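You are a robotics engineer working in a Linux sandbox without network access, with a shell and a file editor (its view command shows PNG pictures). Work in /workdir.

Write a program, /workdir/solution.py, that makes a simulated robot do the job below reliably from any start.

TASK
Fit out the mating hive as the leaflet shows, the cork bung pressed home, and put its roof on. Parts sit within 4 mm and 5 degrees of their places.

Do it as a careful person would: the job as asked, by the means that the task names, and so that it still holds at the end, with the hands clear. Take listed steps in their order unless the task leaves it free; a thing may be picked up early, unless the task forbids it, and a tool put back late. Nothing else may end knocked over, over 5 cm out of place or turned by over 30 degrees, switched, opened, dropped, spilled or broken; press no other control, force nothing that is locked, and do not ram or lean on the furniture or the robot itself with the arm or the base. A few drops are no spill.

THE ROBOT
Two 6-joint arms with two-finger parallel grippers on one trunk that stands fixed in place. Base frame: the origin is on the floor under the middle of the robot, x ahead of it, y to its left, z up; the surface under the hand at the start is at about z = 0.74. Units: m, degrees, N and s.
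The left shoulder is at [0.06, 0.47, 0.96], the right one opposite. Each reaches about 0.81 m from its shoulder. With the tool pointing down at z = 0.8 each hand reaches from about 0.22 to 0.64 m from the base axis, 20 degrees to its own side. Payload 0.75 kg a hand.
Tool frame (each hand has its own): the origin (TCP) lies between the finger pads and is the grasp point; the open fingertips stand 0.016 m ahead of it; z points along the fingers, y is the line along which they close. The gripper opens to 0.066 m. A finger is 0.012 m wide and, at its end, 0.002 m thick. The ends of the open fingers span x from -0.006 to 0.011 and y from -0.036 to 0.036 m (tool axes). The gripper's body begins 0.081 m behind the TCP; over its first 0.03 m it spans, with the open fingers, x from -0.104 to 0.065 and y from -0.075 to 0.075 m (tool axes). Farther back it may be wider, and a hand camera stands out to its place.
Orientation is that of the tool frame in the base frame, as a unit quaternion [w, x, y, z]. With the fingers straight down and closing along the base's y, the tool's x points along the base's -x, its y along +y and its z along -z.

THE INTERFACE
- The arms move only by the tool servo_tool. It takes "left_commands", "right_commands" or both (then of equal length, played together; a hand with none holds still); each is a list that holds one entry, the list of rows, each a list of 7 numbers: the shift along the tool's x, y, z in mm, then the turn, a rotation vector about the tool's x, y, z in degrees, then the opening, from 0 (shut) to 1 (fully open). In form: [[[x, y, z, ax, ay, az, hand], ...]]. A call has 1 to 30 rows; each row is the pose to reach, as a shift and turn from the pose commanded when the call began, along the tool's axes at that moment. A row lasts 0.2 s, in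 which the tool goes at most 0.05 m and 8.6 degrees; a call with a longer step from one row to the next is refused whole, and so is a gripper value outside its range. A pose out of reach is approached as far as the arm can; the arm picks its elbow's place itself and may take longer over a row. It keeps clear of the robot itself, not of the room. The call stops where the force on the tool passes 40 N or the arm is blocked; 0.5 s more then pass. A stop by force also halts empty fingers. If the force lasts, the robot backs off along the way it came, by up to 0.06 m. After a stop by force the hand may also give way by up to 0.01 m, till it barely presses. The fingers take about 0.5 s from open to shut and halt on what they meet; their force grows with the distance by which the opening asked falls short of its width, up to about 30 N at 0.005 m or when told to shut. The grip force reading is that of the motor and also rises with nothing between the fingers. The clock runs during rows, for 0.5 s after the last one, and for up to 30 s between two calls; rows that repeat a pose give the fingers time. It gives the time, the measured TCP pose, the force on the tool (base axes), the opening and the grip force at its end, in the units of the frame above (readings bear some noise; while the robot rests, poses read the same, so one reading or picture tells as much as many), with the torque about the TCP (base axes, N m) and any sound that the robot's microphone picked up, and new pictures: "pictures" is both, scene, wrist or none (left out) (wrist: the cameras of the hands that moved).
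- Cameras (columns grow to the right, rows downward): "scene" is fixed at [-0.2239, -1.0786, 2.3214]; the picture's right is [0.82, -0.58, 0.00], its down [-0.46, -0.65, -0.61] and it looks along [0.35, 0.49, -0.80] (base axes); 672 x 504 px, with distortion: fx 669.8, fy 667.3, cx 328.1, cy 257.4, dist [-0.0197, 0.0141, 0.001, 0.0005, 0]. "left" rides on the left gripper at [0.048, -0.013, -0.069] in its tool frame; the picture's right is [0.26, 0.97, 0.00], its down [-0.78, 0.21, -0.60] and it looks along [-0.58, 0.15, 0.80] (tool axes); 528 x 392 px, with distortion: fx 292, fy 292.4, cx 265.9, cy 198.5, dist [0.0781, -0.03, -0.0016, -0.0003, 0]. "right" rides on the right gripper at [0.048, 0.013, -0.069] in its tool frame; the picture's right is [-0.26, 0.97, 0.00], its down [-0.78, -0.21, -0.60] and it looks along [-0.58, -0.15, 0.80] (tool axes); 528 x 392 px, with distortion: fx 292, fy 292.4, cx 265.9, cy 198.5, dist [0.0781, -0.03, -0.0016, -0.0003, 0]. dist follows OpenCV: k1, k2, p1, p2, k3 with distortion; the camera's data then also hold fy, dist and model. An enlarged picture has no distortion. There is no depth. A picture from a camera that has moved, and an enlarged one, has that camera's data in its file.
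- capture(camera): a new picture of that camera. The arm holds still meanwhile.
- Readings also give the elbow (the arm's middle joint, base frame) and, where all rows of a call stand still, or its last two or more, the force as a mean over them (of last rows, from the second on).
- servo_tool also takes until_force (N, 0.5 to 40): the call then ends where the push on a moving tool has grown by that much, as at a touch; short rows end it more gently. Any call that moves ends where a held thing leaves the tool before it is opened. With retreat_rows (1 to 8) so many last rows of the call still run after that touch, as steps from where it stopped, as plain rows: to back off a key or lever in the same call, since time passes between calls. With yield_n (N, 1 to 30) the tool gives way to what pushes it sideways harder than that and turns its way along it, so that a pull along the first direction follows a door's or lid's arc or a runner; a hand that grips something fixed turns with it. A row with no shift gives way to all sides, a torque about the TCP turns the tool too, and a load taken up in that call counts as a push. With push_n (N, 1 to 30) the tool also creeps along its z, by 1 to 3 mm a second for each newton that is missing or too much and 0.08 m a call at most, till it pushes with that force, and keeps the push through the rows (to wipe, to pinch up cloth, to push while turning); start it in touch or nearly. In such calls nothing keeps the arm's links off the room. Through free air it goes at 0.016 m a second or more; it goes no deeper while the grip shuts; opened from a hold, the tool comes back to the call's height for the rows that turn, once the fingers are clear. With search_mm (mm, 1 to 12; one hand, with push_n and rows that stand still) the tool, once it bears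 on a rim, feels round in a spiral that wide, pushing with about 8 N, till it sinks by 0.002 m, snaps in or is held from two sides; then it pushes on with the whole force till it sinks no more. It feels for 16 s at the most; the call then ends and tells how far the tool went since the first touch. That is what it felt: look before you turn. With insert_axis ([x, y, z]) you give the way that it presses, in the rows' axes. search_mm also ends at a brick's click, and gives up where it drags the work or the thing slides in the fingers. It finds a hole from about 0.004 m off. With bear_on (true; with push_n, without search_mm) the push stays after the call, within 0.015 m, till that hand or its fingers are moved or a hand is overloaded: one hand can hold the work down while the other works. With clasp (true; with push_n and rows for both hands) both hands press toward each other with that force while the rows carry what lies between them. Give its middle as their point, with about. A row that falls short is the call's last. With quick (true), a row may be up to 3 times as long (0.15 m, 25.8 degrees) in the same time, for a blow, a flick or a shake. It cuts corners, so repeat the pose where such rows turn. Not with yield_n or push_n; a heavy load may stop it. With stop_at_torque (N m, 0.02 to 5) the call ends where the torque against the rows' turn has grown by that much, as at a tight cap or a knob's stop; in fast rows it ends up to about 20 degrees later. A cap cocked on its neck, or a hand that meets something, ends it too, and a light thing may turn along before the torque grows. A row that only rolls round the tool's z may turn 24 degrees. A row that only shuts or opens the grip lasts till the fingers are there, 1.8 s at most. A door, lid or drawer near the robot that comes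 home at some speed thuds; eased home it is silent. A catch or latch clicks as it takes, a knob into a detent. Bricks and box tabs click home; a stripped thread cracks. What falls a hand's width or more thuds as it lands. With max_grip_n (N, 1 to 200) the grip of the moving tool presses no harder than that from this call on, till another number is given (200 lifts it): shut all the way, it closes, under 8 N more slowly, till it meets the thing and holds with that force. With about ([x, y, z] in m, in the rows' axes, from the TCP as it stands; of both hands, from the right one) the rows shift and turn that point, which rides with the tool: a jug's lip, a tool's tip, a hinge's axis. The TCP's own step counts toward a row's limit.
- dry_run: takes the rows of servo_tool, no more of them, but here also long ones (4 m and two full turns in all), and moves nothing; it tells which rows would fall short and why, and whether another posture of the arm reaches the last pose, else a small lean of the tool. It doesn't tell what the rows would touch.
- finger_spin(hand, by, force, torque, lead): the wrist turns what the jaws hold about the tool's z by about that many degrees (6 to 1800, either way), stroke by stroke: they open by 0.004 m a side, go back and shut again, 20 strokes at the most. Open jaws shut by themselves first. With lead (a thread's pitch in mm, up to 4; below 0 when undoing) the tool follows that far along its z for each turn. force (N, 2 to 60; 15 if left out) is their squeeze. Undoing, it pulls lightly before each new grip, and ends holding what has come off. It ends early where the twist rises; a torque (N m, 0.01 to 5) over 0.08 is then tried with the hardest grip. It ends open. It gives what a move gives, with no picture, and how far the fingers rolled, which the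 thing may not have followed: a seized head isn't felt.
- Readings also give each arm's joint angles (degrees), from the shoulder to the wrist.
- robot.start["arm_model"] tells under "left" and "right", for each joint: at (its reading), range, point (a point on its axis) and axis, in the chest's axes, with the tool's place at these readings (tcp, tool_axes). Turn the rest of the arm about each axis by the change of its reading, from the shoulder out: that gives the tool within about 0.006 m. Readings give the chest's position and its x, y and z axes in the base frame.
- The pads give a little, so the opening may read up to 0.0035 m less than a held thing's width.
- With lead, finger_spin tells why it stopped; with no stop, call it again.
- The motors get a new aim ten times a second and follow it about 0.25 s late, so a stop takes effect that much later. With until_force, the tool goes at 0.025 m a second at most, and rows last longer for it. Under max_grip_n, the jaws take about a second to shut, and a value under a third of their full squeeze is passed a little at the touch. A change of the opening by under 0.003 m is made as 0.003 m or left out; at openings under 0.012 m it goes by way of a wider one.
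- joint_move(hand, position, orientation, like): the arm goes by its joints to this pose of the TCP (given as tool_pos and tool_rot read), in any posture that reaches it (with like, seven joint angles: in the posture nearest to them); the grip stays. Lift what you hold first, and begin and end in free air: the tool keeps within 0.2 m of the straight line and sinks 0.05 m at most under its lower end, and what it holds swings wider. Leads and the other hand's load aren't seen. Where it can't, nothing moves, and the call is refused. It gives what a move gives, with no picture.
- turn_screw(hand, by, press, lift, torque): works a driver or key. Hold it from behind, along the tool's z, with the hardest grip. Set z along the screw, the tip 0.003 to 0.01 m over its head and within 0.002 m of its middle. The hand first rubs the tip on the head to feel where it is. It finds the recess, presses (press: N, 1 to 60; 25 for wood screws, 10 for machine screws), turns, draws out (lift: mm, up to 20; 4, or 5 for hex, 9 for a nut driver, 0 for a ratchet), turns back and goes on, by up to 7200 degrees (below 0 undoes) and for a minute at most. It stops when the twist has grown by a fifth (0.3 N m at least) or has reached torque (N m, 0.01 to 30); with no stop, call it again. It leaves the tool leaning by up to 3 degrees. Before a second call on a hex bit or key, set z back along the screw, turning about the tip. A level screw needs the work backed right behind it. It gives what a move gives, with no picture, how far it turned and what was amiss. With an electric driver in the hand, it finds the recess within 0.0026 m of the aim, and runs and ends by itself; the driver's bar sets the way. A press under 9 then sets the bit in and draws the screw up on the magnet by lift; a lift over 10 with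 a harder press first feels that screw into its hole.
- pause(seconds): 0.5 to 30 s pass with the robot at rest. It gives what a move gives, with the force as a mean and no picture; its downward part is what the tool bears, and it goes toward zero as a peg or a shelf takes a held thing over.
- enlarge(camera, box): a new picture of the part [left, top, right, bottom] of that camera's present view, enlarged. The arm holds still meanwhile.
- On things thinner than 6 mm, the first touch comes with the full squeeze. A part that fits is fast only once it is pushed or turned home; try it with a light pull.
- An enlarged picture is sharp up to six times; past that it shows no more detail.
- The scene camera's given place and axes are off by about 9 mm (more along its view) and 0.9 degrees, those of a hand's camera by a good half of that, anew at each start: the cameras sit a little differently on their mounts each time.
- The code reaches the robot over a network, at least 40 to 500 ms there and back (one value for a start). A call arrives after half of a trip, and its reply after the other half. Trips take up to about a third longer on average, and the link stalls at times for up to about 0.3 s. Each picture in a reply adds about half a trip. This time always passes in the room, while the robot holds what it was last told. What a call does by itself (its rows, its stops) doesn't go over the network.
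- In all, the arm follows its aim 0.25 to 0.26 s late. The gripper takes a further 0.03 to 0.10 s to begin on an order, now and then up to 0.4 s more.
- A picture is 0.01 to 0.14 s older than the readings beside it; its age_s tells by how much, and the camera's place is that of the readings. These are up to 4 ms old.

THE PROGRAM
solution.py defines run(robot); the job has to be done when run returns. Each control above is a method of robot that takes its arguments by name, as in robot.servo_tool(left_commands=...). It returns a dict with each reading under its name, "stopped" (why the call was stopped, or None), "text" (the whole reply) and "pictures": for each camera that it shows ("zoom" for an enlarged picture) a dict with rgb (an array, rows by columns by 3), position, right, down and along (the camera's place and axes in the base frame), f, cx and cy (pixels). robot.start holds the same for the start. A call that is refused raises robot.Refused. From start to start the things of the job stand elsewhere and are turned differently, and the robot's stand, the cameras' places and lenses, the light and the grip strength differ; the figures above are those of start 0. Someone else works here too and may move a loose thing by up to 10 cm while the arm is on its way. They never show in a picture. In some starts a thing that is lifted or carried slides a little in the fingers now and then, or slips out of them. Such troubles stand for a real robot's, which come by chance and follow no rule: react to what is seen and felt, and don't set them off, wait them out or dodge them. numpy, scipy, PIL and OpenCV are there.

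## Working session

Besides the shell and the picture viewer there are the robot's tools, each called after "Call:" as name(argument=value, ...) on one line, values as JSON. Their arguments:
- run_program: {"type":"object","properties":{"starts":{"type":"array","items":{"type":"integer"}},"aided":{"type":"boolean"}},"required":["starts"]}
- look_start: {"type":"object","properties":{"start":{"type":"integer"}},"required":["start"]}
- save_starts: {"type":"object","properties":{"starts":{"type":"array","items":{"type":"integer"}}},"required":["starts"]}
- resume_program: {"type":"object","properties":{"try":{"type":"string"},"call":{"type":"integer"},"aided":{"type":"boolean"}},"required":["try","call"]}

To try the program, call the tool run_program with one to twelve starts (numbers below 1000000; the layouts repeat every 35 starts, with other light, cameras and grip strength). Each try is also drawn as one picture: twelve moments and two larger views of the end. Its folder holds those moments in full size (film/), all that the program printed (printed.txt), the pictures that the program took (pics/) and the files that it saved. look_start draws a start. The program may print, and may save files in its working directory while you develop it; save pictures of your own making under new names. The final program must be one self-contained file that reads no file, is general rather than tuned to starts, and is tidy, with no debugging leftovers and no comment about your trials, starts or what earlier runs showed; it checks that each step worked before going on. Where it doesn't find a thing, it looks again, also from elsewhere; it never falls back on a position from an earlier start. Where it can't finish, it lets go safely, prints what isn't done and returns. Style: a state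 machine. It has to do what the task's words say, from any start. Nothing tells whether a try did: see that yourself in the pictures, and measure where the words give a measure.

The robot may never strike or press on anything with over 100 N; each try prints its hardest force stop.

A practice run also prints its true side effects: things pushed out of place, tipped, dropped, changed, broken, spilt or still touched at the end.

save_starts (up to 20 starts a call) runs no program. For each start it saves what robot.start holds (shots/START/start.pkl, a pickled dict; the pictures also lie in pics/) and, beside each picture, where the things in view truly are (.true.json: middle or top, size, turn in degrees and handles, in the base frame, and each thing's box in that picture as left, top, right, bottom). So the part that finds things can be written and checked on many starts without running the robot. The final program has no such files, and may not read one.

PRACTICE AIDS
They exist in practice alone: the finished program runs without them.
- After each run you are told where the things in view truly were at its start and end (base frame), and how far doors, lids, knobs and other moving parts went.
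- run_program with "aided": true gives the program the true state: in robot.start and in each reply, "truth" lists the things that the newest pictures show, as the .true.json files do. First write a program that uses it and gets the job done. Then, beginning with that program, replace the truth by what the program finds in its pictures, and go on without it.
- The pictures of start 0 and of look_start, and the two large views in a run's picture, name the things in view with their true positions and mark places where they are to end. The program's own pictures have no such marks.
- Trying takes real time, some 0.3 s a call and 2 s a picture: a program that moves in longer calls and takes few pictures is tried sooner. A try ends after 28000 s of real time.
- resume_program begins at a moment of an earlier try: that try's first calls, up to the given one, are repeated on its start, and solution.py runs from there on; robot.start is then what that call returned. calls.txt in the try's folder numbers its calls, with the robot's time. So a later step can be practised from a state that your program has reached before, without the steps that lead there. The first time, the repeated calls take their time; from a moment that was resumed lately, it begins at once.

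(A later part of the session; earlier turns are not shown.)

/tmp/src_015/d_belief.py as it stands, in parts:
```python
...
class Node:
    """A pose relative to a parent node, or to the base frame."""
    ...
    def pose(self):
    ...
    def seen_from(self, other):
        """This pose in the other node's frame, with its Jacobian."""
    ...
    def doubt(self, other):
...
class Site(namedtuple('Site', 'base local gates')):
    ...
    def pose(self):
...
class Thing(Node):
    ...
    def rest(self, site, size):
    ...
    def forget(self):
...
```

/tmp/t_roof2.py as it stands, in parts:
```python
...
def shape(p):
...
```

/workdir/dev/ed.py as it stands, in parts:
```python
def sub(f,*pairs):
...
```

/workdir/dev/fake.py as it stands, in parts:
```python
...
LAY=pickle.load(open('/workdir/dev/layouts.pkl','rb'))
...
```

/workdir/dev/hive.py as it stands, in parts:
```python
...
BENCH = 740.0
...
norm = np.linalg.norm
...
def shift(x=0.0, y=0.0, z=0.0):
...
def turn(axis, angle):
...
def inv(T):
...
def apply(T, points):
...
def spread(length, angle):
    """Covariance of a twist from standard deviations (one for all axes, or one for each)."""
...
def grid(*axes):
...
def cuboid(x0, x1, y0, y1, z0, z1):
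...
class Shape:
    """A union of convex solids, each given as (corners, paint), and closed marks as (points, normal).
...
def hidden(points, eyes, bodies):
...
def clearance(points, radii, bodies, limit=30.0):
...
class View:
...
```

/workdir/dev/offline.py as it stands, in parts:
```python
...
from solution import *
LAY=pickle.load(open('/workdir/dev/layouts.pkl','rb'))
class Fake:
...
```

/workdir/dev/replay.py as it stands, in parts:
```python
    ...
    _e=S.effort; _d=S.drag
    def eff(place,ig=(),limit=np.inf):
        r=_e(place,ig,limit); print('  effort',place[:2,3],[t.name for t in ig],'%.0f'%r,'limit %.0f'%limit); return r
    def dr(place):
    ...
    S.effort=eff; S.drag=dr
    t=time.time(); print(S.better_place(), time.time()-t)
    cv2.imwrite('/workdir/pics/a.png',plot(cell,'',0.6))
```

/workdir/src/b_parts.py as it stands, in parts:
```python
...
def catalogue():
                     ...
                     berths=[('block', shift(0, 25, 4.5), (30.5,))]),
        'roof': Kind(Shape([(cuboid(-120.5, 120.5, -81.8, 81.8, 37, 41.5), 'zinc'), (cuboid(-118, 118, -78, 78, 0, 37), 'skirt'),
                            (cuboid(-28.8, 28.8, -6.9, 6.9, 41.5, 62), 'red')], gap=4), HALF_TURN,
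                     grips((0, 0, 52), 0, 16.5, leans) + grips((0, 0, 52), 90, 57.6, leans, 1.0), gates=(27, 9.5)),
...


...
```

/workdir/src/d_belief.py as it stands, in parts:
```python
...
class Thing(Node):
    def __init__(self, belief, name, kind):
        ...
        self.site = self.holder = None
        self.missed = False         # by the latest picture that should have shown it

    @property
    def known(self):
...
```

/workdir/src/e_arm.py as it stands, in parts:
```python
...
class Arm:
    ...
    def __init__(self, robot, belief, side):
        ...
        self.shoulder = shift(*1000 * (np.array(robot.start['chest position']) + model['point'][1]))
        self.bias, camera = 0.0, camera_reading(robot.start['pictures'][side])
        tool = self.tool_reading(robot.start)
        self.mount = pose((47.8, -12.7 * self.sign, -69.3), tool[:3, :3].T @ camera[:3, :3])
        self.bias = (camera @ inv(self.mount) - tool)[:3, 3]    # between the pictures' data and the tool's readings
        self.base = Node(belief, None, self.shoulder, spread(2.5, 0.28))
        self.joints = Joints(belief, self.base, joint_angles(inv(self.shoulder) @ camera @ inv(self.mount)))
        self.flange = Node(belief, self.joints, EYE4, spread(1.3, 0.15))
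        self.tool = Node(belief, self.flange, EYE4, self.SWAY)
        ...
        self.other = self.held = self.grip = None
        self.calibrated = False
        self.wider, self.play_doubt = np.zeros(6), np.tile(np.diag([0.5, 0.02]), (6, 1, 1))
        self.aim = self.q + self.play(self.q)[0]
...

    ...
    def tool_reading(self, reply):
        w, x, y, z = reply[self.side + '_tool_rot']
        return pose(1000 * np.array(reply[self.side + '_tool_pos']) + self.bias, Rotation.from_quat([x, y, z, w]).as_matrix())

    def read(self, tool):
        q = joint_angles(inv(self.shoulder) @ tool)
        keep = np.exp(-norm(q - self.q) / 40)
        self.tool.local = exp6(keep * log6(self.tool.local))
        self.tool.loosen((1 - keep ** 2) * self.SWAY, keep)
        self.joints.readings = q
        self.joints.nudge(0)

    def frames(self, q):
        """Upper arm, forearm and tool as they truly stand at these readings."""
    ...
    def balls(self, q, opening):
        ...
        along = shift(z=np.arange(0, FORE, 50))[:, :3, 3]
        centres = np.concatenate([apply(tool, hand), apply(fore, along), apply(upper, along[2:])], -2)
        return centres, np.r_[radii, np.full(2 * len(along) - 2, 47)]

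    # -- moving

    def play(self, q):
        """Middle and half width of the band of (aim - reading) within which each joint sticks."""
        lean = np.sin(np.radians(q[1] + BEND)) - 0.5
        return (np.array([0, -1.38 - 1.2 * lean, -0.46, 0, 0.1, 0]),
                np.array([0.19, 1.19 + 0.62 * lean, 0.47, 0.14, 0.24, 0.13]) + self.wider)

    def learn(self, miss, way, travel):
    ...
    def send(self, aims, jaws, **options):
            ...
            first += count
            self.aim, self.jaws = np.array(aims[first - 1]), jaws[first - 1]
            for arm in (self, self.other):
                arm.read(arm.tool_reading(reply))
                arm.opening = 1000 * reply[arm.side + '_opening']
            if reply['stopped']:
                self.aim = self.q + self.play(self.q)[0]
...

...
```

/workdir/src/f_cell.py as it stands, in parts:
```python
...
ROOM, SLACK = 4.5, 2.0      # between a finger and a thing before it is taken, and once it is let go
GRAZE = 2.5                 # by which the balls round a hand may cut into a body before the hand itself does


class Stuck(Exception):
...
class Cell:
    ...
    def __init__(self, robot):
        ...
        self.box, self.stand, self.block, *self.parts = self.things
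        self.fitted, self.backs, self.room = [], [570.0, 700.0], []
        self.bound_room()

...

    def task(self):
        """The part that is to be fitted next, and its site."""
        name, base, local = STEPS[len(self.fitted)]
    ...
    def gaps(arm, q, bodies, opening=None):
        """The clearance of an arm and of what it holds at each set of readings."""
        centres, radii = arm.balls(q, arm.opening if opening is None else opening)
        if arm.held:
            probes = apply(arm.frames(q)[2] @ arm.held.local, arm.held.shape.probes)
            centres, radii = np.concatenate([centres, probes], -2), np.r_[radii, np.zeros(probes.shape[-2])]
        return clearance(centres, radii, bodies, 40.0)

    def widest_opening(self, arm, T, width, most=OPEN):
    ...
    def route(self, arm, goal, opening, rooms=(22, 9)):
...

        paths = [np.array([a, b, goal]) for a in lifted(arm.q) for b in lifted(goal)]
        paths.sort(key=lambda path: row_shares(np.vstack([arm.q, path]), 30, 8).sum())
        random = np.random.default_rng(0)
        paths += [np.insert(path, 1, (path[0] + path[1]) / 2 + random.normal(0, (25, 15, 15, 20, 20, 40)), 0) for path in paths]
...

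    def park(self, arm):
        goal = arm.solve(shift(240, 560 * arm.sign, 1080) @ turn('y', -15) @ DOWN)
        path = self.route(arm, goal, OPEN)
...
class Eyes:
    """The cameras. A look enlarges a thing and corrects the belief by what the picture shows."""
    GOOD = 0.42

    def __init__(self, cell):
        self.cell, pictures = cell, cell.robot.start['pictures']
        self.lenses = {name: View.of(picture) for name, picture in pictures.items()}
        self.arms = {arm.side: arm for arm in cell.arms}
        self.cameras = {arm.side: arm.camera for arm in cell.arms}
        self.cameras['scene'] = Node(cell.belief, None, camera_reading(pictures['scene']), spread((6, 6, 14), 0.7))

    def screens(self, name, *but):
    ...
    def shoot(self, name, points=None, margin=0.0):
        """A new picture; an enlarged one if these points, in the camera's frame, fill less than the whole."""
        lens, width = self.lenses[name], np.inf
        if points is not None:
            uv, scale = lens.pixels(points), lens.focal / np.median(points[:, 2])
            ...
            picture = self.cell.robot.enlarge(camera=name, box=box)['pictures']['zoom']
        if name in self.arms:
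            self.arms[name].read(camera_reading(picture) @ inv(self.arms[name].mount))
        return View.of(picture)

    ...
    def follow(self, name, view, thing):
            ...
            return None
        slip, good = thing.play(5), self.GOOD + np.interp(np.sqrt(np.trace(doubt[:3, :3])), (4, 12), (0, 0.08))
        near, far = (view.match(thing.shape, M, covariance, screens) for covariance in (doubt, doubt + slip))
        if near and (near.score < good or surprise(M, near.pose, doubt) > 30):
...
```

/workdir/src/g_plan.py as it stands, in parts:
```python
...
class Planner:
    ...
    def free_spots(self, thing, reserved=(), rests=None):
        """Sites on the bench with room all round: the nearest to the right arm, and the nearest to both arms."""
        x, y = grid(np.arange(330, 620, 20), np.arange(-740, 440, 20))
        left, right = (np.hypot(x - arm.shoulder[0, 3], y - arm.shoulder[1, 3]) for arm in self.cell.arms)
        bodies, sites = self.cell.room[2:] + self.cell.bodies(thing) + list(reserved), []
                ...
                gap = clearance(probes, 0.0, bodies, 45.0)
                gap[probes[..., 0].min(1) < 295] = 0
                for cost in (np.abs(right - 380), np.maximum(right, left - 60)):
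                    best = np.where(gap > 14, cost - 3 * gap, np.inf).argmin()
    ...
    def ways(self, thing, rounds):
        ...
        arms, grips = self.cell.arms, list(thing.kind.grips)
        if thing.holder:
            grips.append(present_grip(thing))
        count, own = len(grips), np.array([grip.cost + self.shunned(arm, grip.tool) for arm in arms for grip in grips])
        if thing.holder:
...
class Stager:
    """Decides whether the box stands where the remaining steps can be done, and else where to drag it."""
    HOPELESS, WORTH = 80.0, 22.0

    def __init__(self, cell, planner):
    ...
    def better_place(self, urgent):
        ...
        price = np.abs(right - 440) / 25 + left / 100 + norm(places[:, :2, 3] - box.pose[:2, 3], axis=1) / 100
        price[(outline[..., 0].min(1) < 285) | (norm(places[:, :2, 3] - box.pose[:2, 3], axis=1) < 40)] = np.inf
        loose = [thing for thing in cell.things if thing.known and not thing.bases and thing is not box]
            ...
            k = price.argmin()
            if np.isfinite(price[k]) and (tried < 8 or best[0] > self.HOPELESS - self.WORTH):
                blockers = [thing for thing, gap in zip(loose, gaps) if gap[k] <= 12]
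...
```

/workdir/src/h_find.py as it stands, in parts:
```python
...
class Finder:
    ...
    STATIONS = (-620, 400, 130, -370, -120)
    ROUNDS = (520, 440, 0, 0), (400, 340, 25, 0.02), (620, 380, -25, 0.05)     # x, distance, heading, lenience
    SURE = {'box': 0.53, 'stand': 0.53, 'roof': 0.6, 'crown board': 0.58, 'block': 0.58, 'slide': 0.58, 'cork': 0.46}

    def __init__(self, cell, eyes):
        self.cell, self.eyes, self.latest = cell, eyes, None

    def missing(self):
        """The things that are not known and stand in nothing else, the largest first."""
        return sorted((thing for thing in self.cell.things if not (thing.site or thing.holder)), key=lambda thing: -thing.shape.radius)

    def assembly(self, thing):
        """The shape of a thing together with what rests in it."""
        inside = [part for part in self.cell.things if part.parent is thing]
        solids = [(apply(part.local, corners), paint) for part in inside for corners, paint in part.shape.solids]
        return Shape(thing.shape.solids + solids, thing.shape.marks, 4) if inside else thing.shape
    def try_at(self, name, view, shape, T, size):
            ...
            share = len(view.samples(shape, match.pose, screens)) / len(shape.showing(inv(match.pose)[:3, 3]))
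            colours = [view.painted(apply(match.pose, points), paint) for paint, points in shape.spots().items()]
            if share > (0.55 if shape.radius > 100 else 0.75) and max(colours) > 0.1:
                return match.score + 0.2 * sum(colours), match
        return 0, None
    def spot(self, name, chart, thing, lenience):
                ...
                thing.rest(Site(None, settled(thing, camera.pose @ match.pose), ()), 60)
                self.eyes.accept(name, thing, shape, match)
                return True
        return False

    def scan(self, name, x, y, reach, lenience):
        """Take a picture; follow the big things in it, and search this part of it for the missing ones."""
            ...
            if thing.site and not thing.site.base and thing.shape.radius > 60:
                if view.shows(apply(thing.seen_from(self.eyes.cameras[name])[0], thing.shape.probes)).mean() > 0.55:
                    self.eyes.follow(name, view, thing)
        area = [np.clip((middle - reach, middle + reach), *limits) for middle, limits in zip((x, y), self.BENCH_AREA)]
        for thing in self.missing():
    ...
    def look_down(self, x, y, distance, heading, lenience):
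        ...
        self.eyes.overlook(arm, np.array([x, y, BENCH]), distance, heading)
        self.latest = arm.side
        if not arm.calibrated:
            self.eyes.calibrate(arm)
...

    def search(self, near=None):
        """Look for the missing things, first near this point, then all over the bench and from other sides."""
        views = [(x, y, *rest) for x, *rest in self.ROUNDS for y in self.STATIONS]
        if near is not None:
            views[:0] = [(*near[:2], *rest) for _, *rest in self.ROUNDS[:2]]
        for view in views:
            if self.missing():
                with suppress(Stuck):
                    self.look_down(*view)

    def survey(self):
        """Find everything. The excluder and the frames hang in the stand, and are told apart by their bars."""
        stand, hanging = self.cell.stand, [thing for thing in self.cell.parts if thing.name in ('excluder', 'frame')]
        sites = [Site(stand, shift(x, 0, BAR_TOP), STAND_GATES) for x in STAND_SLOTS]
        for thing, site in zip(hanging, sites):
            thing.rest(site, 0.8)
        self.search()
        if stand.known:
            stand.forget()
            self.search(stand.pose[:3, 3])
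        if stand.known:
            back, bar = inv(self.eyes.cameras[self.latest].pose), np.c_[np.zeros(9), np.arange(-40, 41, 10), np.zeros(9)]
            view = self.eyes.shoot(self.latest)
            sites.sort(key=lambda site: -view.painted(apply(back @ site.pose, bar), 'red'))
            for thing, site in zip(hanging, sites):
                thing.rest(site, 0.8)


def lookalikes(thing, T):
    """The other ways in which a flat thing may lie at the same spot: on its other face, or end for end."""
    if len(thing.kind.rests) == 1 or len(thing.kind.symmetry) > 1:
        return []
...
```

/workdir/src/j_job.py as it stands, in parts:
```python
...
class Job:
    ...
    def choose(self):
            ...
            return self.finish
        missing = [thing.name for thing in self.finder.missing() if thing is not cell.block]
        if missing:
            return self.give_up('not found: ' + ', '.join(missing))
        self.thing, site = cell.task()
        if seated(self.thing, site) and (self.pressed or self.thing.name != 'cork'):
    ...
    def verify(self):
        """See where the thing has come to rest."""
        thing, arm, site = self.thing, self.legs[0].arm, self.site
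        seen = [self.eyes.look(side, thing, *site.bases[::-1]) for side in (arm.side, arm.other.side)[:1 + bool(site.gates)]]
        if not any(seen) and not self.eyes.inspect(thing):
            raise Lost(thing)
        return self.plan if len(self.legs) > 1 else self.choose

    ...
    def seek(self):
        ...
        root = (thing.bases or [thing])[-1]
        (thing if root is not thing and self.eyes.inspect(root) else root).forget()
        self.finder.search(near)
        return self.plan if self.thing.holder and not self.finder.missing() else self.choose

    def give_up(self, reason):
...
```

```bash
cd /workdir && cp -r src /tmp/src_017 && python3 - <<'E'
import sys; sys.path.insert(0,'/workdir/dev')
from ed import sub
# --- parts
sub('b_parts.py',
"""        'roof': Kind(Shape([(cuboid(-120.5, 120.5, -81.8, 81.8, 37, 41.5), 'zinc'), (cuboid(-118, 118, -78, 78, 0, 37), 'skirt'),
                            (cuboid(-28.8, 28.8, -6.9, 6.9, 41.5, 62), 'red')], gap=4), HALF_TURN,""",
"""        'roof': Kind(Shape([(cuboid(-119.9, 119.9, -81.6, 81.6, 34.6, 40.2), 'zinc'), (cuboid(-117.7, 117.7, -79, 79, 0, 34.6), 'skirt'),
                            (cuboid(-28.8, 28.8, -6.4, 6.4, 40.2, 61.3), 'red')], gap=4), HALF_TURN,""")
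# --- belief
sub('d_belief.py',
"""        self.missed = False         # by the latest picture that should have shown it
""",
"""        self.missed = False         # by the latest picture that should have shown it
        self.sightline = np.zeros(3)    # along which that picture was taken
""")
# --- arm
sub('e_arm.py',
"""        self.bias, camera = 0.0, camera_reading(robot.start['pictures'][side])
        tool = self.tool_reading(robot.start)
        self.mount = pose((47.8, -12.7 * self.sign, -69.3), tool[:3, :3].T @ camera[:3, :3])
        self.bias = (camera @ inv(self.mount) - tool)[:3, 3]    # between the pictures' data and the tool's readings
        self.base = Node(belief, None, self.shoulder, spread(2.5, 0.28))
        self.joints = Joints(belief, self.base, joint_angles(inv(self.shoulder) @ camera @ inv(self.mount)))
""",
"""        tool = self.tool_reading(robot.start)
        self.mount = inv(tool) @ camera_reading(robot.start['pictures'][side])
        self.base = Node(belief, None, self.shoulder, spread(2.5, 0.28))
        self.joints = Joints(belief, self.base, joint_angles(inv(self.shoulder) @ tool))
""",
"""        self.calibrated = False
""",
"""        self.calibrated = self.creeping = False
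""",
"""np.array(reply[self.side + '_tool_pos']) + self.bias, ""","""np.array(reply[self.side + '_tool_pos']), """,
"""    def read(self, tool):
        q = joint_angles(inv(self.shoulder) @ tool)
""",
"""    def read(self, reply):
        q = joint_angles(inv(self.shoulder) @ self.tool_reading(reply))
""",
"""        self.joints.readings = q
        self.joints.nudge(0)

""",
"""        self.joints.readings, self.opening = q, 1000 * reply[self.side + '_opening']
        self.joints.nudge(0)

""",
"""            self.aim, self.jaws = np.array(aims[first - 1]), jaws[first - 1]
            for arm in (self, self.other):
                arm.read(arm.tool_reading(reply))
                arm.opening = 1000 * reply[arm.side + '_opening']
""",
"""            self.aim, self.jaws, self.creeping = np.array(aims[first - 1]), jaws[first - 1], True
            for arm in (self, self.other):
                arm.read(reply)
""",
"""        centres = np.concatenate([apply(tool, hand), apply(fore, along), apply(upper, along[2:])], -2)
        return centres, np.r_[radii, np.full(2 * len(along) - 2, 47)]
""",
"""        centres = np.concatenate([apply(tool, hand), apply(fore, along), apply(upper, along[2:])], -2)
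        return centres, np.r_[radii, np.full(2 * len(along) - 2, 47)]

    def laden_balls(self, q, opening=None):
        \"\"\"Balls that cover the arm at each set of readings, with points all over what it holds.\"\"\"
        centres, radii = self.balls(q, self.opening if opening is None else opening)
        if self.held:
            probes = apply(self.frames(q)[2] @ self.held.local, self.held.shape.probes)
            centres, radii = np.concatenate([centres, probes], -2), np.r_[radii, np.zeros(probes.shape[-2])]
        return centres, radii
""")
# --- cell
sub('f_cell.py',
"""GRAZE = 2.5                 # by which the balls round a hand may cut into a body before the hand itself does
""",
"""GRAZE = 2.5                 # by which the balls round a hand may cut into a body before the hand itself does
OVERHEAD = BENCH + 145      # over all the job's things, wherever they may have been pushed to
""",
"""        self.fitted, self.backs, self.room = [], [570.0, 700.0], []
""",
"""        self.fitted, self.backs, self.room, self.corner = [], [570.0, 700.0], [], None
""",
"""    def task(self):
""",
"""    def bound_bench(self):
        \"\"\"The bench is sure to reach as far to the front and to the right as the things on it do.\"\"\"
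        self.corner = np.vstack([apply(T, shape.corners)[:, :2] for shape, T in self.bodies()] + [(400, -620)]).min(0)

    def come_to_rest(self):
        \"\"\"An arm creeps on a little after a move, so wait and read it again.\"\"\"
        if any(arm.creeping for arm in self.arms):
            reply = self.robot.pause(seconds=0.5)
            for arm in self.arms:
                arm.read(reply)
                arm.creeping = False

    def task(self):
""",
"""        centres, radii = arm.balls(q, arm.opening if opening is None else opening)
        if arm.held:
            probes = apply(arm.frames(q)[2] @ arm.held.local, arm.held.shape.probes)
            centres, radii = np.concatenate([centres, probes], -2), np.r_[radii, np.zeros(probes.shape[-2])]
        return clearance(centres, radii, bodies, 40.0)
""",
"""        return clearance(*arm.laden_balls(q, opening), bodies, 40.0)
""",
"""        paths = [np.array([a, b, goal]) for a in lifted(arm.q) for b in lifted(goal)]
        paths.sort(key=lambda path: row_shares(np.vstack([arm.q, path]), 30, 8).sum())
""",
"""        def price(path):
            centres, radii = arm.laden_balls(path[:2], opening)
            low = np.maximum(0, OVERHEAD - (centres[..., 2] - radii).min(1)).sum()
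            return row_shares(np.vstack([arm.q, path]), 30, 8).sum() + low * min(far / 1000, 0.2)

        far = norm((arm.frames(goal)[2] - arm.tool.pose)[:2, 3])
        paths = sorted((np.array([a, b, goal]) for a in lifted(arm.q) for b in lifted(goal)), key=price)
""",
"""    def park(self, arm):
""",
"""    def stand_aside(self, arm, point):
        \"\"\"Swing an arm with what it holds away from a point, so that the other hand's camera gets a free view.\"\"\"
        heading, back, up = grid(np.array([10, -15, -40]) * arm.sign, (0, 80, 160), (20, 80))
        tools = arm.shoulder @ turn('z', heading) @ shift(-back, 0, up) @ turn('z', -arm.q[0]) @ inv(arm.shoulder) @ arm.tool.pose
        q, far = arm.solve(tools), norm(tools[:, :2, 3] - point[:2], axis=1)
        self.travel(arm, tools[(strain(q) - self.gaps(arm, q, self.obstacles(arm)) / 2 - far / 40).argmin()])

    def park(self, arm):
""",
"""    GOOD = 0.42
""",
"""    GOOD, FAINT = 0.42, {'cork': 0.08}      # the score of a match that counts, and an allowance for wood on wood
""",
"""        self.lenses = {name: View.of(picture) for name, picture in pictures.items()}
        self.arms = {arm.side: arm for arm in cell.arms}
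        self.cameras = {arm.side: arm.camera for arm in cell.arms}
        self.cameras['scene'] = Node(cell.belief, None, camera_reading(pictures['scene']), spread((6, 6, 14), 0.7))
""",
"""        self.lenses = {arm.side: View.of(pictures[arm.side]) for arm in cell.arms}
        self.cameras = {arm.side: arm.camera for arm in cell.arms}
""",
"""        lens, width = self.lenses[name], np.inf
""",
"""        self.cell.come_to_rest()
        lens, width = self.lenses[name], np.inf
""",
"""        if name in self.arms:
            self.arms[name].read(camera_reading(picture) @ inv(self.arms[name].mount))
""","",
"""        slip, good = thing.play(5), self.GOOD + np.interp(np.sqrt(np.trace(doubt[:3, :3])), (4, 12), (0, 0.08))
""",
"""        slip, thing.sightline = thing.play(5), camera.pose[:3, :3] @ M[:3, 3] / norm(M[:3, 3])
        good = self.GOOD - self.FAINT.get(thing.name, 0) + np.interp(np.sqrt(np.trace(doubt[:3, :3])), (4, 12), (0, 0.08))
""",
"""        The bodies in later stand about then. A slip in the fingers shows best along their line of closing.\"\"\"""",
"""        The bodies in later stand about then. A slip in the fingers shows best along their line of closing,
        and a thing at rest is best seen from another side than last time.\"\"\"""",
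"""        if thing.holder:
            cost -= 4 * (aimed[:, :3, 2] @ thing.holder.tool.pose[:3, 1]) ** 2
""",
"""        weight, direction = (-4, thing.holder.tool.pose[:3, 1]) if thing.holder else (3, thing.sightline)
        cost += weight * (aimed[:, :3, 2] @ direction) ** 2
""")
# --- plan
sub('g_plan.py',
"""        x, y = grid(np.arange(330, 620, 20), np.arange(-740, 440, 20))
""",
"""        x, y = grid(np.arange(290, 620, 20), np.arange(-740, 440, 20))
""",
"""                gap[probes[..., 0].min(1) < 295] = 0
""",
"""                gap[(probes[..., :2] < self.cell.corner + 5).any((1, 2))] = 0
""",
"""    HOPELESS, WORTH = 80.0, 22.0
""",
"""    HOPELESS, WORTH = 200.0, 22.0
""",
"""(outline[..., 0].min(1) < 285)""","""(outline[..., 0].min(1) < cell.corner[0] - 10)""",
"""(tried < 8 or best[0] > self.HOPELESS - self.WORTH)""","""(tried < 8 or best[0] > 3 * DEAR)""")
# --- find
sub('h_find.py',
"""    ROUNDS = (520, 440, 0, 0), (400, 340, 25, 0.02), (620, 380, -25, 0.05)     # x, distance, heading, lenience
""",
"""    ROUNDS = ((520, 440, 0, 0), (400, 340, 25, 0.02), (620, 380, -25, 0.04),   # x, distance, heading, lenience
              (460, 400, -30, 0.04), (660, 340, 25, 0.06), (340, 360, -10, 0.06))
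""",
"""    def missing(self):
        \"\"\"The things that are not known and stand in nothing else, the largest first.\"\"\"
        return sorted((thing for thing in self.cell.things if not (thing.site or thing.holder)), key=lambda thing: -thing.shape.radius)
""",
"""    def missing(self):
        \"\"\"The things that are not known and stand in nothing else, the largest first.\"\"\"
        return sorted((thing for thing in self.cell.things if not (thing.site or thing.holder)), key=lambda thing: -thing.shape.radius)

    def wanted(self):
        \"\"\"The missing things that the job cannot do without.\"\"\"
        return [thing for thing in self.missing() if thing is not self.cell.block]
""",
"""            colours = [view.painted(apply(match.pose, points), paint) for paint, points in shape.spots().items()]
            if share > (0.55 if shape.radius > 100 else 0.75) and max(colours) > 0.1:
""",
"""            spots = {paint: apply(match.pose, points) for paint, points in shape.spots().items()}
            spots = {paint: points[~hidden(points, np.zeros(3), screens)] for paint, points in spots.items()}
            colours = [view.painted(points, paint) if len(points) else 0 for paint, points in spots.items()]
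            if share > (0.55 if shape.radius > 100 else 0.75) and max(colours) > 0.1:
""",
"""        \"\"\"Take a picture; follow the big things in it, and search this part of it for the missing ones.\"\"\"""",
"""        \"\"\"Take a picture; follow the big things in it or give them up, and search this part of it for the missing ones.\"\"\"""",
"""                if view.shows(apply(thing.seen_from(self.eyes.cameras[name])[0], thing.shape.probes)).mean() > 0.55:
                    self.eyes.follow(name, view, thing)
""",
"""                in_view = view.shows(apply(thing.seen_from(self.eyes.cameras[name])[0], thing.shape.probes)).mean() > 0.55
                if in_view and self.eyes.follow(name, view, thing) is False:
                    thing.forget()
""",
"""        for view in views:
            if self.missing():
""",
"""        for k, view in enumerate(views):
            if self.wanted() or self.missing() and near is None and 2 * k < len(views):
""",
"""            for thing, site in zip(hanging, sites):
                thing.rest(site, 0.8)


""",
"""            for thing, site in zip(hanging, sites):
                thing.rest(site, 0.8)
        self.cell.bound_bench()


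""")
# --- job
sub('j_job.py',
"""        missing = [thing.name for thing in self.finder.missing() if thing is not cell.block]
        if missing:
            return self.give_up('not found: ' + ', '.join(missing))
""",
"""        if self.finder.wanted():
            return self.give_up('not found: ' + ', '.join(thing.name for thing in self.finder.wanted()))
""",
"""        \"\"\"See where the thing has come to rest.\"\"\"
""",
"""        \"\"\"See where the thing has come to rest; from another side too if it does not show, or seems to sit badly.\"\"\"
""",
"""        if not any(seen) and not self.eyes.inspect(thing):
            raise Lost(thing)
""",
"""        if not any(seen) or site.base and len(self.legs) == 1 and not seated(thing, site):
            if not self.eyes.inspect(thing) and not any(seen):
                raise Lost(thing)
""",
"""        (thing if root is not thing and self.eyes.inspect(root) else root).forget()
        self.finder.search(near)
        return self.plan if self.thing.holder and not self.finder.missing() else self.choose
""",
"""        lost = thing if root is not thing and self.eyes.inspect(root) else root
        if self.thing.holder:
            with suppress(Stuck):
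                self.cell.stand_aside(self.thing.holder, near)
        lost.forget()
        self.finder.search(near)
        return self.plan if self.thing.holder and lost.known and not self.finder.wanted() else self.choose
""")
E
cat dev/offline.py dev/aided.py; grep -n "bias\|scene" src/*.py dev/hooks.py
```

```text
"""offline.py START : run solution.py's logic on a perfect kinematic stand-in (looks always succeed)"""
import sys,pickle,types,os; sys.path[:0]=['/workdir']
import solution as S, numpy as np
from solution import *
LAY=pickle.load(open('/workdir/dev/layouts.pkl','rb'))
class Fake:
    class Refused(Exception): pass
    def __init__(s,n):
        s.start=pickle.load(open(f'/workdir/shots/{n}/start.pkl','rb')); s.start['truth']=LAY[n]; s.r={k:v for k,v in s.start.items() if k!='truth'}; s.r['stopped']=None; s.r['text']=''
    def capture(s,camera): return dict(pictures=s.start['pictures'])
    def servo_tool(s,**k):
        job=DEV['job']
        for arm in job.cell.arms:
            rows=k.get(arm.side+'_commands')
            if not rows: continue
            R=np.array(rows[0]); assert len(R)<=30
            P=[EYE4]+[exp6(np.r_[r[:3],np.radians(r[3:6])]) for r in R]
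            for a,b in zip(P,P[1:]): assert apart(a,b)[0]<50 and apart(a,b)[1]<8.6,apart(a,b)
            q=arm.q.copy(); C=joint_frames(arm.aim)[-1]
            for p in P[1:]:
                aim=joint_angles(C@p); m,h=arm.play(q)
                for _ in range(3): q=np.clip(q,aim-m-h,aim-m+h); m,h=arm.play(q)
            T=arm.shoulder@joint_frames(q)[-1]; x,y,z,w=Rotation.from_matrix(T[:3,:3]).as_quat()
            s.r[arm.side+'_tool_pos']=(T[:3,3]-arm.bias)/1000; s.r[arm.side+'_tool_rot']=[w,x,y,z]
            s.r[arm.side+'_opening']=R[-1,6]*.066 if R[-1,6]>0 else (arm.grip.width-1)/1000
            s.r['time_s']+=len(R)*.2+.5
        return dict(s.r)
Eyes.look=lambda *a:True; Arm.push=lambda *a:None; Eyes.calibrate=lambda *a:True
os.makedirs('/tmp/off',exist_ok=True); os.chdir('/tmp/off')
for n in sys.argv[1:]:
    LOG.clear(); TRUTH.clear(); DEV['calls']=0; S.run(Fake(int(n))); os.rename('log.txt',f'log{n}.txt'); print(n,DEV['time'])
def cheat_survey(self):
    cell = self.cell
    for arm in cell.arms: cell.park(arm)
    for n in ('scene', 'left', 'right'): cell.robot.capture(camera=n)
    truth = [t for l in TRUTH.values() for t in l if t['name'] in NAMES]
    for t in sorted(truth, key=lambda t: t['name'] != 'frame stand'):
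        n = NAMES[t['name']]; T = true_pose(t)
        free = [x for x in cell.things if x.name == n and not x.known]
        if not free: continue
        if n in ('frame', 'excluder'):
            x = (inv(cell.stand.pose) @ T)[0, 3]
            free[0].rest(Site(cell.stand, shift(min(STAND_SLOTS, key=lambda s: abs(s - x)), 0, BAR_TOP), STAND_GATES), 0.8)
        else:
            T[2, 3] = BENCH if T[2, 2] > 0.99 else T[2, 3]
            free[0].rest(Site(None, T, ()), 2)
    log('unknown', [t.name for t in cell.things if not t.known])
    cell.bound_room()
    for n in ('left', 'right', 'scene'):
        for t in (cell.box, cell.parts[-1], cell.parts[0], cell.parts[8]):
            if t.known: self.eyes.look(n, t)
Finder.survey = cheat_survey
```

```bash
cd /workdir && python3 - <<'E'
import sys; sys.path.insert(0,'/workdir/dev')
from ed import sub
s=open('src/h_find.py').read()
a=s.index("    def search(self, near=None):"); b=s.index("def lookalikes")
s=s[:a]+'''    def search(self, near=None):
        """Look for the missing things, first near this point, then all over the bench and from other sides."""
        views = [(x, y, *rest) for x, *rest in self.ROUNDS for y in self.STATIONS]
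        nearby = [] if near is None else [(*near[:2], *rest) for _, *rest in self.ROUNDS[:2]]
        for k, view in enumerate(nearby + views):
            if self.wanted() or self.missing() and k < (len(nearby) or len(views) / 2):
                with suppress(Stuck):
                    self.look_down(*view)

    def sort_bars(self, name, view):
        """Tell the excluder from the frames beside it in the stand by its red bar."""
        hanging = [thing for thing in self.cell.parts if thing.parent is self.cell.stand]
        if len(hanging) == len(STAND_SLOTS):
            back, bar = inv(self.eyes.cameras[name].pose), np.c_[np.zeros(9), np.arange(-40, 41, 10), np.zeros(9)]
            sites = sorted((thing.site for thing in hanging), key=lambda site: -view.painted(apply(back @ site.pose, bar), 'red'))
            for thing, site in zip(hanging, sites):
                thing.rest(site, 0.8)

    def survey(self):
        """Find everything. The excluder and the frames hang in the stand, which gets a second look from straight above."""
        stand, hanging = self.cell.stand, [thing for thing in self.cell.parts if thing.name in ('excluder', 'frame')]
        for thing, x in zip(hanging, STAND_SLOTS):
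            thing.rest(Site(stand, shift(x, 0, BAR_TOP), STAND_GATES), 0.8)
        self.search()
        if stand.known:
            stand.forget()
            self.search(stand.pose[:3, 3])
        self.cell.bound_bench()


'''+s[b:]
open('src/h_find.py','w').write(s)
sub('h_find.py',"self.cell, self.eyes, self.latest = cell, eyes, None","self.cell, self.eyes = cell, eyes",
"        self.latest = arm.side\n","",
"""                self.eyes.accept(name, thing, shape, match)
                return True
""","""                self.eyes.accept(name, thing, shape, match)
                if thing is self.cell.stand:
                    self.sort_bars(name, view)
                return True
""")
s=open('dev/offline.py').read()
s=s.replace("(T[:3,3]-arm.bias)/1000","T[:3,3]/1000").replace("    def servo_tool","    def pause(s,seconds): return dict(s.r)\n    def servo_tool")
open('dev/offline.py','w').write(s)
s=open('dev/aided.py').read().replace("for n in ('left', 'right', 'scene'):\n        for t","for n in ('left', 'right'):\n        for t").replace("    cell.bound_room()\n","    cell.bound_room(); cell.bound_bench()\n")
open('dev/aided.py','w').write(s)
s=open('dev/fake.py').read().replace("    cell.bound_room()\n","    cell.bound_room(); cell.bound_bench()\n"); open('dev/fake.py','w').write(s)
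s=open('dev/replay.py').read().replace("    cell.bound_room()\n","    cell.bound_room(); cell.bound_bench()\n").replace("def eff(place,ig=(),limit=np.inf):\n        r=_e(place,ig,limit)","def eff(place,u,ig=(),limit=np.inf):\n        r=_e(place,u,ig,limit)").replace("S.better_place()","S.better_place(True)"); open('dev/replay.py','w').write(s)
E
python3 build.py; cd dev; (time python3 replay.py 017_start109 54 0) 2>&1 | tail -30; ls ../runs/017_start122/pics | head -50 | tr '\n' ' '
```

```text
[('box', array([418., -81.])), ('stand', array([431., 212.])), ('block', array([ 408., -456.])), ('feeder', array([585., -37.])), ('float', array([ 472., -282.])), ('float', array([ 395., -243.])), ('slide', array([ 365., -371.])), ('crown board', array([490., 465.])), ('cork', array([ 682., -167.])), ('cage', array([ 332., -233.])), ('roof', array([ 630., -405.]))] [np.float64(583.4797340580297), np.float64(748.154304128257)]
  effort [417.67 -80.63] [] 230 limit inf
  drag [400. -40.] 0.7
  effort [400. -40.] [] 214 limit 208
  drag [ 400. -120.] 0.0
  effort [ 400. -120.] ['float', 'cage'] 200 limit 196
  drag [ 400. -180.] 0.8
  effort [ 400. -180.] ['float', 'float', 'cage'] 90 limit 190
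  drag [ 420. -240.] 0.5
  effort [ 420. -240.] ['float', 'float', 'slide', 'cage'] 70 limit 85
  drag [ 420. -300.] 0.9
  effort [ 420. -300.] ['float', 'float', 'slide', 'cage'] 71 limit 70
(array([[   1.,    0.,   -0.,  420.],
       [  -0.,    1.,    0., -240.],
       [   0.,   -0.,    1.,  740.],
       [   0.,    0.,    0.,    1.]]), [<hive.Thing object at 0x7ff37e912b10>, <hive.Thing object at 0x7ff37e9557f0>, <hive.Thing object at 0x7ff37e414050>, <hive.Thing object at 0x7ff37e947cb0>]) 19.151121616363525

real	0m20.161s
user	0m34.041s
sys	0m0.853s
000_left.json 000_left.png 000_right.json 000_right.png 000_scene.json 000_scene.png 004_right.json 004_right.png 005_right.json 005_right.png 006_zoom.json 006_zoom.png 010_left.json 010_left.png 011_left.json 011_left.png 012_zoom.json 012_zoom.png 013_zoom.json 013_zoom.png 014_zoom.json 014_zoom.png 017_left.json 017_left.png 018_zoom.json 018_zoom.png 022_right.json 022_right.png 023_zoom.json 023_zoom.png 024_zoom.json 024_zoom.png 026_zoom.json 026_zoom.png 028_right.json 028_right.png 029_zoom.json 029_zoom.png 031_zoom.json 031_zoom.png 034_right.json 034_right.png 039_left.json 039_left.png 041_left.json 041_left.png 044_right.json 044_right.png 045_zoom.json 045_zoom.png 
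```

```bash
cd /workdir && python3 - <<'E'
import cv2,glob
from mont import mont
fs=['004_right','022_right','023_zoom','044_right','034_right','045_zoom']
mont([cv2.imread(f'runs/017_start122/pics/{f}.png') for f in fs],'pics/a.png',3,fs)
E
grep -h "block" runs/017_start108/log.txt | head -5 | cut -c1-150
```

```text
   5    7.3 look_down [ 520 -620  440    0    0] missing [box, stand, crown board, block, feeder, slide, cage, float, float, cork] (8.1s)
  10   21.2 look_down [520 400 440   0   0] missing [box, block, feeder, slide, cage, float, float, cork] (11.2s)
  14   35.7 look_down [520 130 440   0   0] missing [block, slide, cage, float, float, cork] (9.2s)
  19   47.9 look_down [ 520 -370  440    0    0] missing [block, cage, float] (5.6s)
  23   56.8 look_down [ 520 -120  440    0    0] missing [block] (3.2s)
```

View /workdir/pics/a.png

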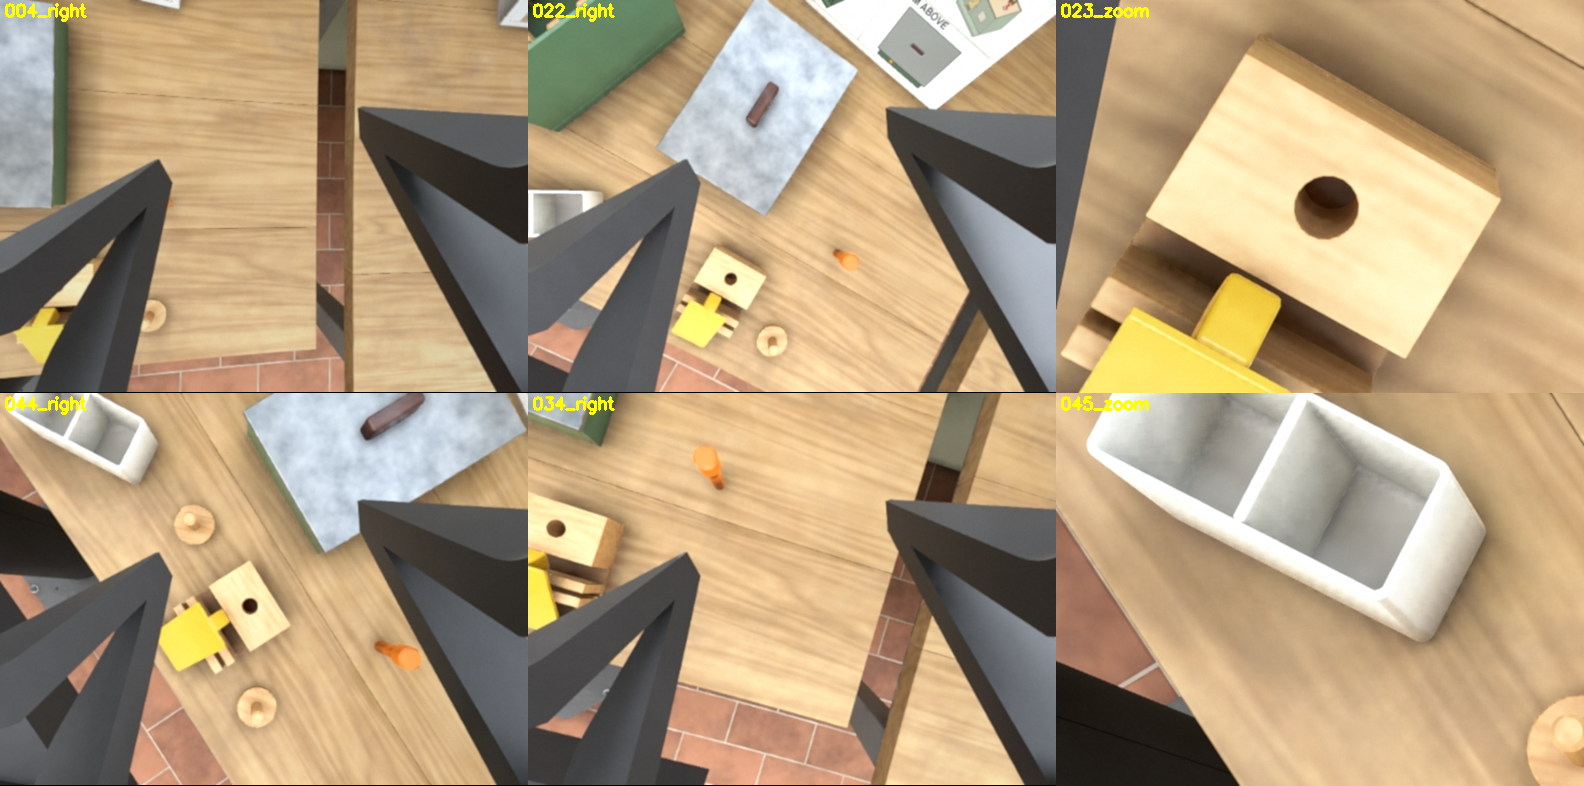

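```bash
cd /workdir/dev && python3 - <<'E'
from fake import *
for s in range(20):
    t={x['name']:x for x in LAY[s]}
    a,b,c=t.get('entrance slide'),t.get('slotted block'),t.get('queen cage')
    print(s,'slide',a and (a['centre'],a['yaw'],a['tilt']),'block',b and (b['centre'][:2],b['yaw']),'cage',c and c['tilt'])
L=pickle.load(open('/workdir/runs/017_start122/log.pkl','rb'))
for c,tr in L['history']:
    for t in tr:
        if t['name']=='entrance slide' and c in(17,33): print(c,t)
E
cd ..; python3 pics.py 017_start122 11,12,14 3 1.0; grep -h "slide\|block" runs/017_start108/log.txt | grep -v look_down | head -12 | cut -c1-170
```

```text
0 slide ([0.404, -0.647, 0.744], -79.0, 71) block ([0.367, -0.503], -88.0) cage 85
1 slide ([0.348, -0.371, 0.744], 168.0, 71) block ([0.405, -0.505], -90.0) cage 0
2 slide ([0.643, -0.324, 0.744], 31.0, 71) block ([0.405, -0.555], -90.0) cage 0
3 slide ([0.406, -0.365, 0.765], 5.0, 41) block ([0.372, -0.403], -87.0) cage 0
4 slide ([0.324, -0.349, 0.744], -118.0, 71) block ([0.405, -0.455], -90.0) cage 0
5 slide ([0.626, -0.328, 0.744], -150.0, 71) block ([0.355, -0.555], -90.0) cage 0
6 slide ([0.36, -0.385, 0.744], 142.0, 71) block ([0.355, -0.555], -90.0) cage 0
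7 slide ([0.317, -0.664, 0.744], -158.0, 71) block ([0.411, -0.644], -86.0) cage 85
8 slide ([0.319, -0.575, 0.753], -129.0, 90) block ([0.33, -0.465], -92.0) cage 0
9 slide ([0.319, -0.54, 0.744], 177.0, 71) block ([0.405, -0.555], -90.0) cage 0
10 slide ([0.419, -0.435, 0.744], 21.0, 71) block ([0.329, -0.469], -103.0) cage 0
11 slide ([0.332, -0.293, 0.744], -74.0, 71) block ([0.405, -0.455], -90.0) cage 0
12 slide ([0.341, -0.027, 0.744], -157.0, 71) block ([0.405, -0.405], -90.0) cage 0
13 slide ([0.334, -0.094, 0.744], -76.0, 71) block ([0.355, -0.405], -90.0) cage 0
14 slide ([0.322, -0.486, 0.744], 174.0, 71) block ([0.405, -0.505], -90.0) cage 0
15 slide ([0.319, -0.416, 0.744], -3.0, 71) block None cage 0
16 slide ([0.367, -0.478, 0.744], 176.0, 71) block None cage 0
17 slide ([0.3, -0.391, 0.764], 89.0, 52) block ([0.34, -0.397], -91.0) cage 0
18 slide ([0.324, -0.723, 0.744], -108.0, 71) block ([0.355, -0.605], -90.0) cage 0
19 slide ([0.569, -0.443, 0.744], 77.0, 71) block ([0.405, -0.405], -90.0) cage 0
17 {'name': 'entrance slide', 'centre': [0.3, -0.391, 0.764], 'size': [0.05, 0.026, 0.084], 'yaw': 89.0, 'tilt': 52, 'foot_top_z': [0.728, 0.8]}
33 {'name': 'entrance slide', 'centre': [0.3, -0.391, 0.764], 'size': [0.05, 0.026, 0.084], 'yaw': 89.0, 'tilt': 52, 'foot_top_z': [0.728, 0.8]}
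  17   47.9   pic 11 right try slide 0.91 0.82 [ 405.1 -366.8  766.7]
  17   47.9 FOUND slide [ 402.  -330.1  743.1] vs truth [-0.8 -2.2  1.5] tilt 41/41
  26   64.8   pic 21 right try block 0.81 0.77 [ 371.9 -408.3  759. ]
  26   64.8 FOUND block [ 370.4 -408.2  740. ] vs truth [-1.6 -4.1  0.5] tilt 0/0
 374  648.2 PLAN slide 3.3 R24>box 
 374  648.2 PLAN slide 3.3 R24>box 
 374  648.2 == reach slide 
 376  656.0   pic 127 right slide True 0.79/3 0.79/0 len 328 moved [ 0.5  0.  -0.5  0.1 -0.   0.4] vs truth [-1.8 -3.5  0.6] tilt 41/41
 376  656.0 == grasp slide 
 378  658.0   pic 128 right slide True 0.76/2 0.76/0 len 349 moved [-0.1  0.3 -0.2  0.  -0.   0.1] vs truth [-1.7 -3.4  0.5] tilt 41/40
 386  668.6   pic 129 right slide True 0.67/5 0.69/2 len 400 moved [ 0.3  2.3 -0.9  0.3 -0.  -0.4] vs truth [-1.4 -5.9 -0.2] tilt 41/41
 386  668.6 == carry slide 
```

View /workdir/pics/a.png

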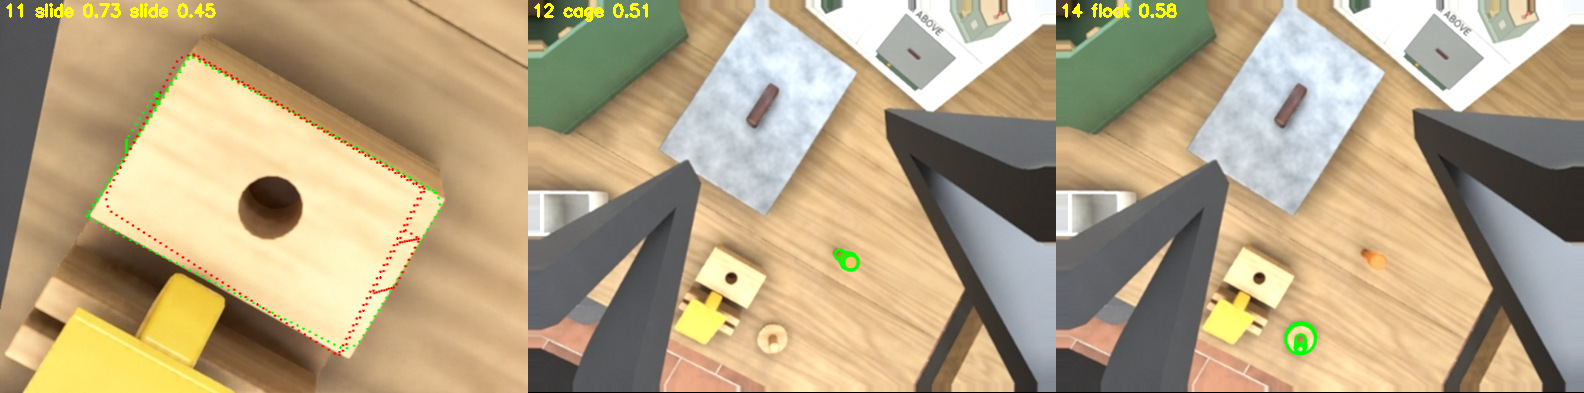

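```bash
cd /workdir/dev && cat t_find2.py; cat t_find3.py; cat ../runs/017_start122/pics/023_zoom.json | head -c 600; head -30 ../runs/017_start122/calls.txt | cut -c1-150
```

```text
from t_find import *
REC=[]
for s in map(int,sys.argv[1:]):
    cell,D,truth=survey_data(s); eyes=Eyes(cell); F=Finder(cell,eyes); t0=time.time(); cur={}; notes=[]
    for th,x in zip(cell.parts[3:7],STAND_SLOTS[::-1]): th.rest(Site(cell.stand,shift(x,0,BAR_TOP),(111,13)),.5)
    def shoot(name,points=None,margin=0):
        if points is not None:
            for d in cur['tiles']:
                v=view_of(d)
                if v.shows(points).all(): return v
        return view_of(cur['full'])
    eyes.shoot=shoot; _try=F.try_at
    def try_at(name,view,shape,T,size):
        r=_try(name,view,shape,T,size)
        if r[1] is not None:
            n=cur['thing'].name; p=apply(eyes.cameras[name].pose@r[1].pose,shape.middle)[0]
            e=min([norm((apply(true_pose(t),shape.middle)[0]-p)[:2]) for t in truth if NAMES[t['name']]==n]+[999])
            col={k:round(float(likeness(View.read(view.tones,view.pixels(apply(r[1].pose,v))[None])-view.wood(),k).mean()),2) for k,v in shape.spots().items()}
            if size<2 or e>30 and r[0]>.45:
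                im=draw(view,shape,r[1].pose,k=2); u,v=view.pixels(apply(r[1].pose,shape.middle))[0]*2; w=max(2.6*shape.radius*view.focal/apply(r[1].pose,shape.middle)[0,2],60)
                REC.append((s,n,size<2,e,r[1].score,col,cv2.resize(cv2.getRectSubPix(im,(int(2*w),int(2*w)),(u,v)),(200,200),interpolation=cv2.INTER_AREA)))
            if e>45 and r[1].score>F.SURE.get(n,.5)-.06 or e<45 and size<2 and r[1].score<F.SURE.get(n,.5)+.02: notes.append('%s%s %.2f/%.2f%s'%(n[:5],'Z'*(size<2),r[0],r[1].score,' FALSE' if e>45 else ''))
        return r
    F.try_at=try_at; _spot=F.spot
    def spot(name,view,thing,area): cur['thing']=thing; return _spot(name,view,thing,area)
    F.spot=spot
    for k in (0,6,3,9,12):
        d=D[k]; cur.update(full=d,tiles=D[k+1:k+3]); pose_arms(cell,d); F.scan(d['camera'],500,d['tag'][1],300,0)
    res=[]
    for th in cell.things:
        if th.name in('frame','excluder'): continue
        if not th.known: res.append(th.name+' MISSING'); continue
        tt=[true_pose(t) for t in truth if NAMES[t['name']]==th.name]; m=lambda T:apply(T,th.shape.middle)[0]
        T=min(tt,key=lambda T:norm(m(T)-m(th.pose))); a=min(apart(T@S,th.pose)[1] for S in th.kind.symmetry); a=a*(th.name!='cage' or a<160)
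        if norm(m(T)-m(th.pose))>12 or a>9: res.append('%s %s %.0fdeg'%(th.name,(m(th.pose)-m(T)).round(),a))
    print(s,'%.0fs'%(time.time()-t0),res,'\n     ',', '.join(notes),flush=True)
pickle.dump(REC,open('/tmp/rec%s.pkl'%sys.argv[1],'wb'))
from util import *
R=[r for k in sys.argv[1:] for r in pickle.load(open('/tmp/rec%s.pkl'%k,'rb'))]
for n in sorted({r[1] for r in R}):
    t=[r for r in R if r[1]==n and r[3]<=30 and r[2]]
    if t: print(n,len(t),'score',np.percentile([r[4] for r in t],[0,20,50]),{k:np.percentile([r[5][k] for r in t],[0,20,50]) for k in t[0][5]})
F=[r for r in R if r[3]>30][:40]
if F: mont([r[6] for r in F],'/workdir/pics/a.png',8,['%d %s%s %.2f %s'%(r[0],r[1][:2],'Z'*r[2],r[4],' '.join('%.1f'%v for v in r[5].values())) for r in F])
{"position": [0.476, -0.3757, 1.1779], "right": [0.462, -0.8864, 0.0298], "down": [-0.8856, -0.463, -0.0378], "along": [0.0473, -0.0089, -0.9988], "f": 1459.1, "cx": 581.6, "cy": -188.9, "age_s": 0.037}1 5.8 s servo_tool
2 7.1 s servo_tool
3 7.3 s capture
4 8.0 s capture
5 14.7 s enlarge
6 20.5 s servo_tool
7 20.7 s capture
8 21.3 s capture
9 22.6 s enlarge
10 24.6 s enlarge
11 29.4 s enlarge
12 32.6 s servo_tool
13 32.8 s capture
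14 36.5 s enlarge
15 44.6 s servo_tool
16 44.8 s capture
17 49.4 s enlarge
18 50.6 s enlarge
19 51.1 s enlarge
20 54.3 s servo_tool
21 54.5 s capture
22 57.5 s enlarge
23 58.1 s enlarge
24 62.8 s servo_tool
25 63.0 s capture
26 72.2 s servo_tool
27 77.8 s servo_tool
28 78.0 s capture
29 82.5 s servo_tool
30 82.6 s capture
```

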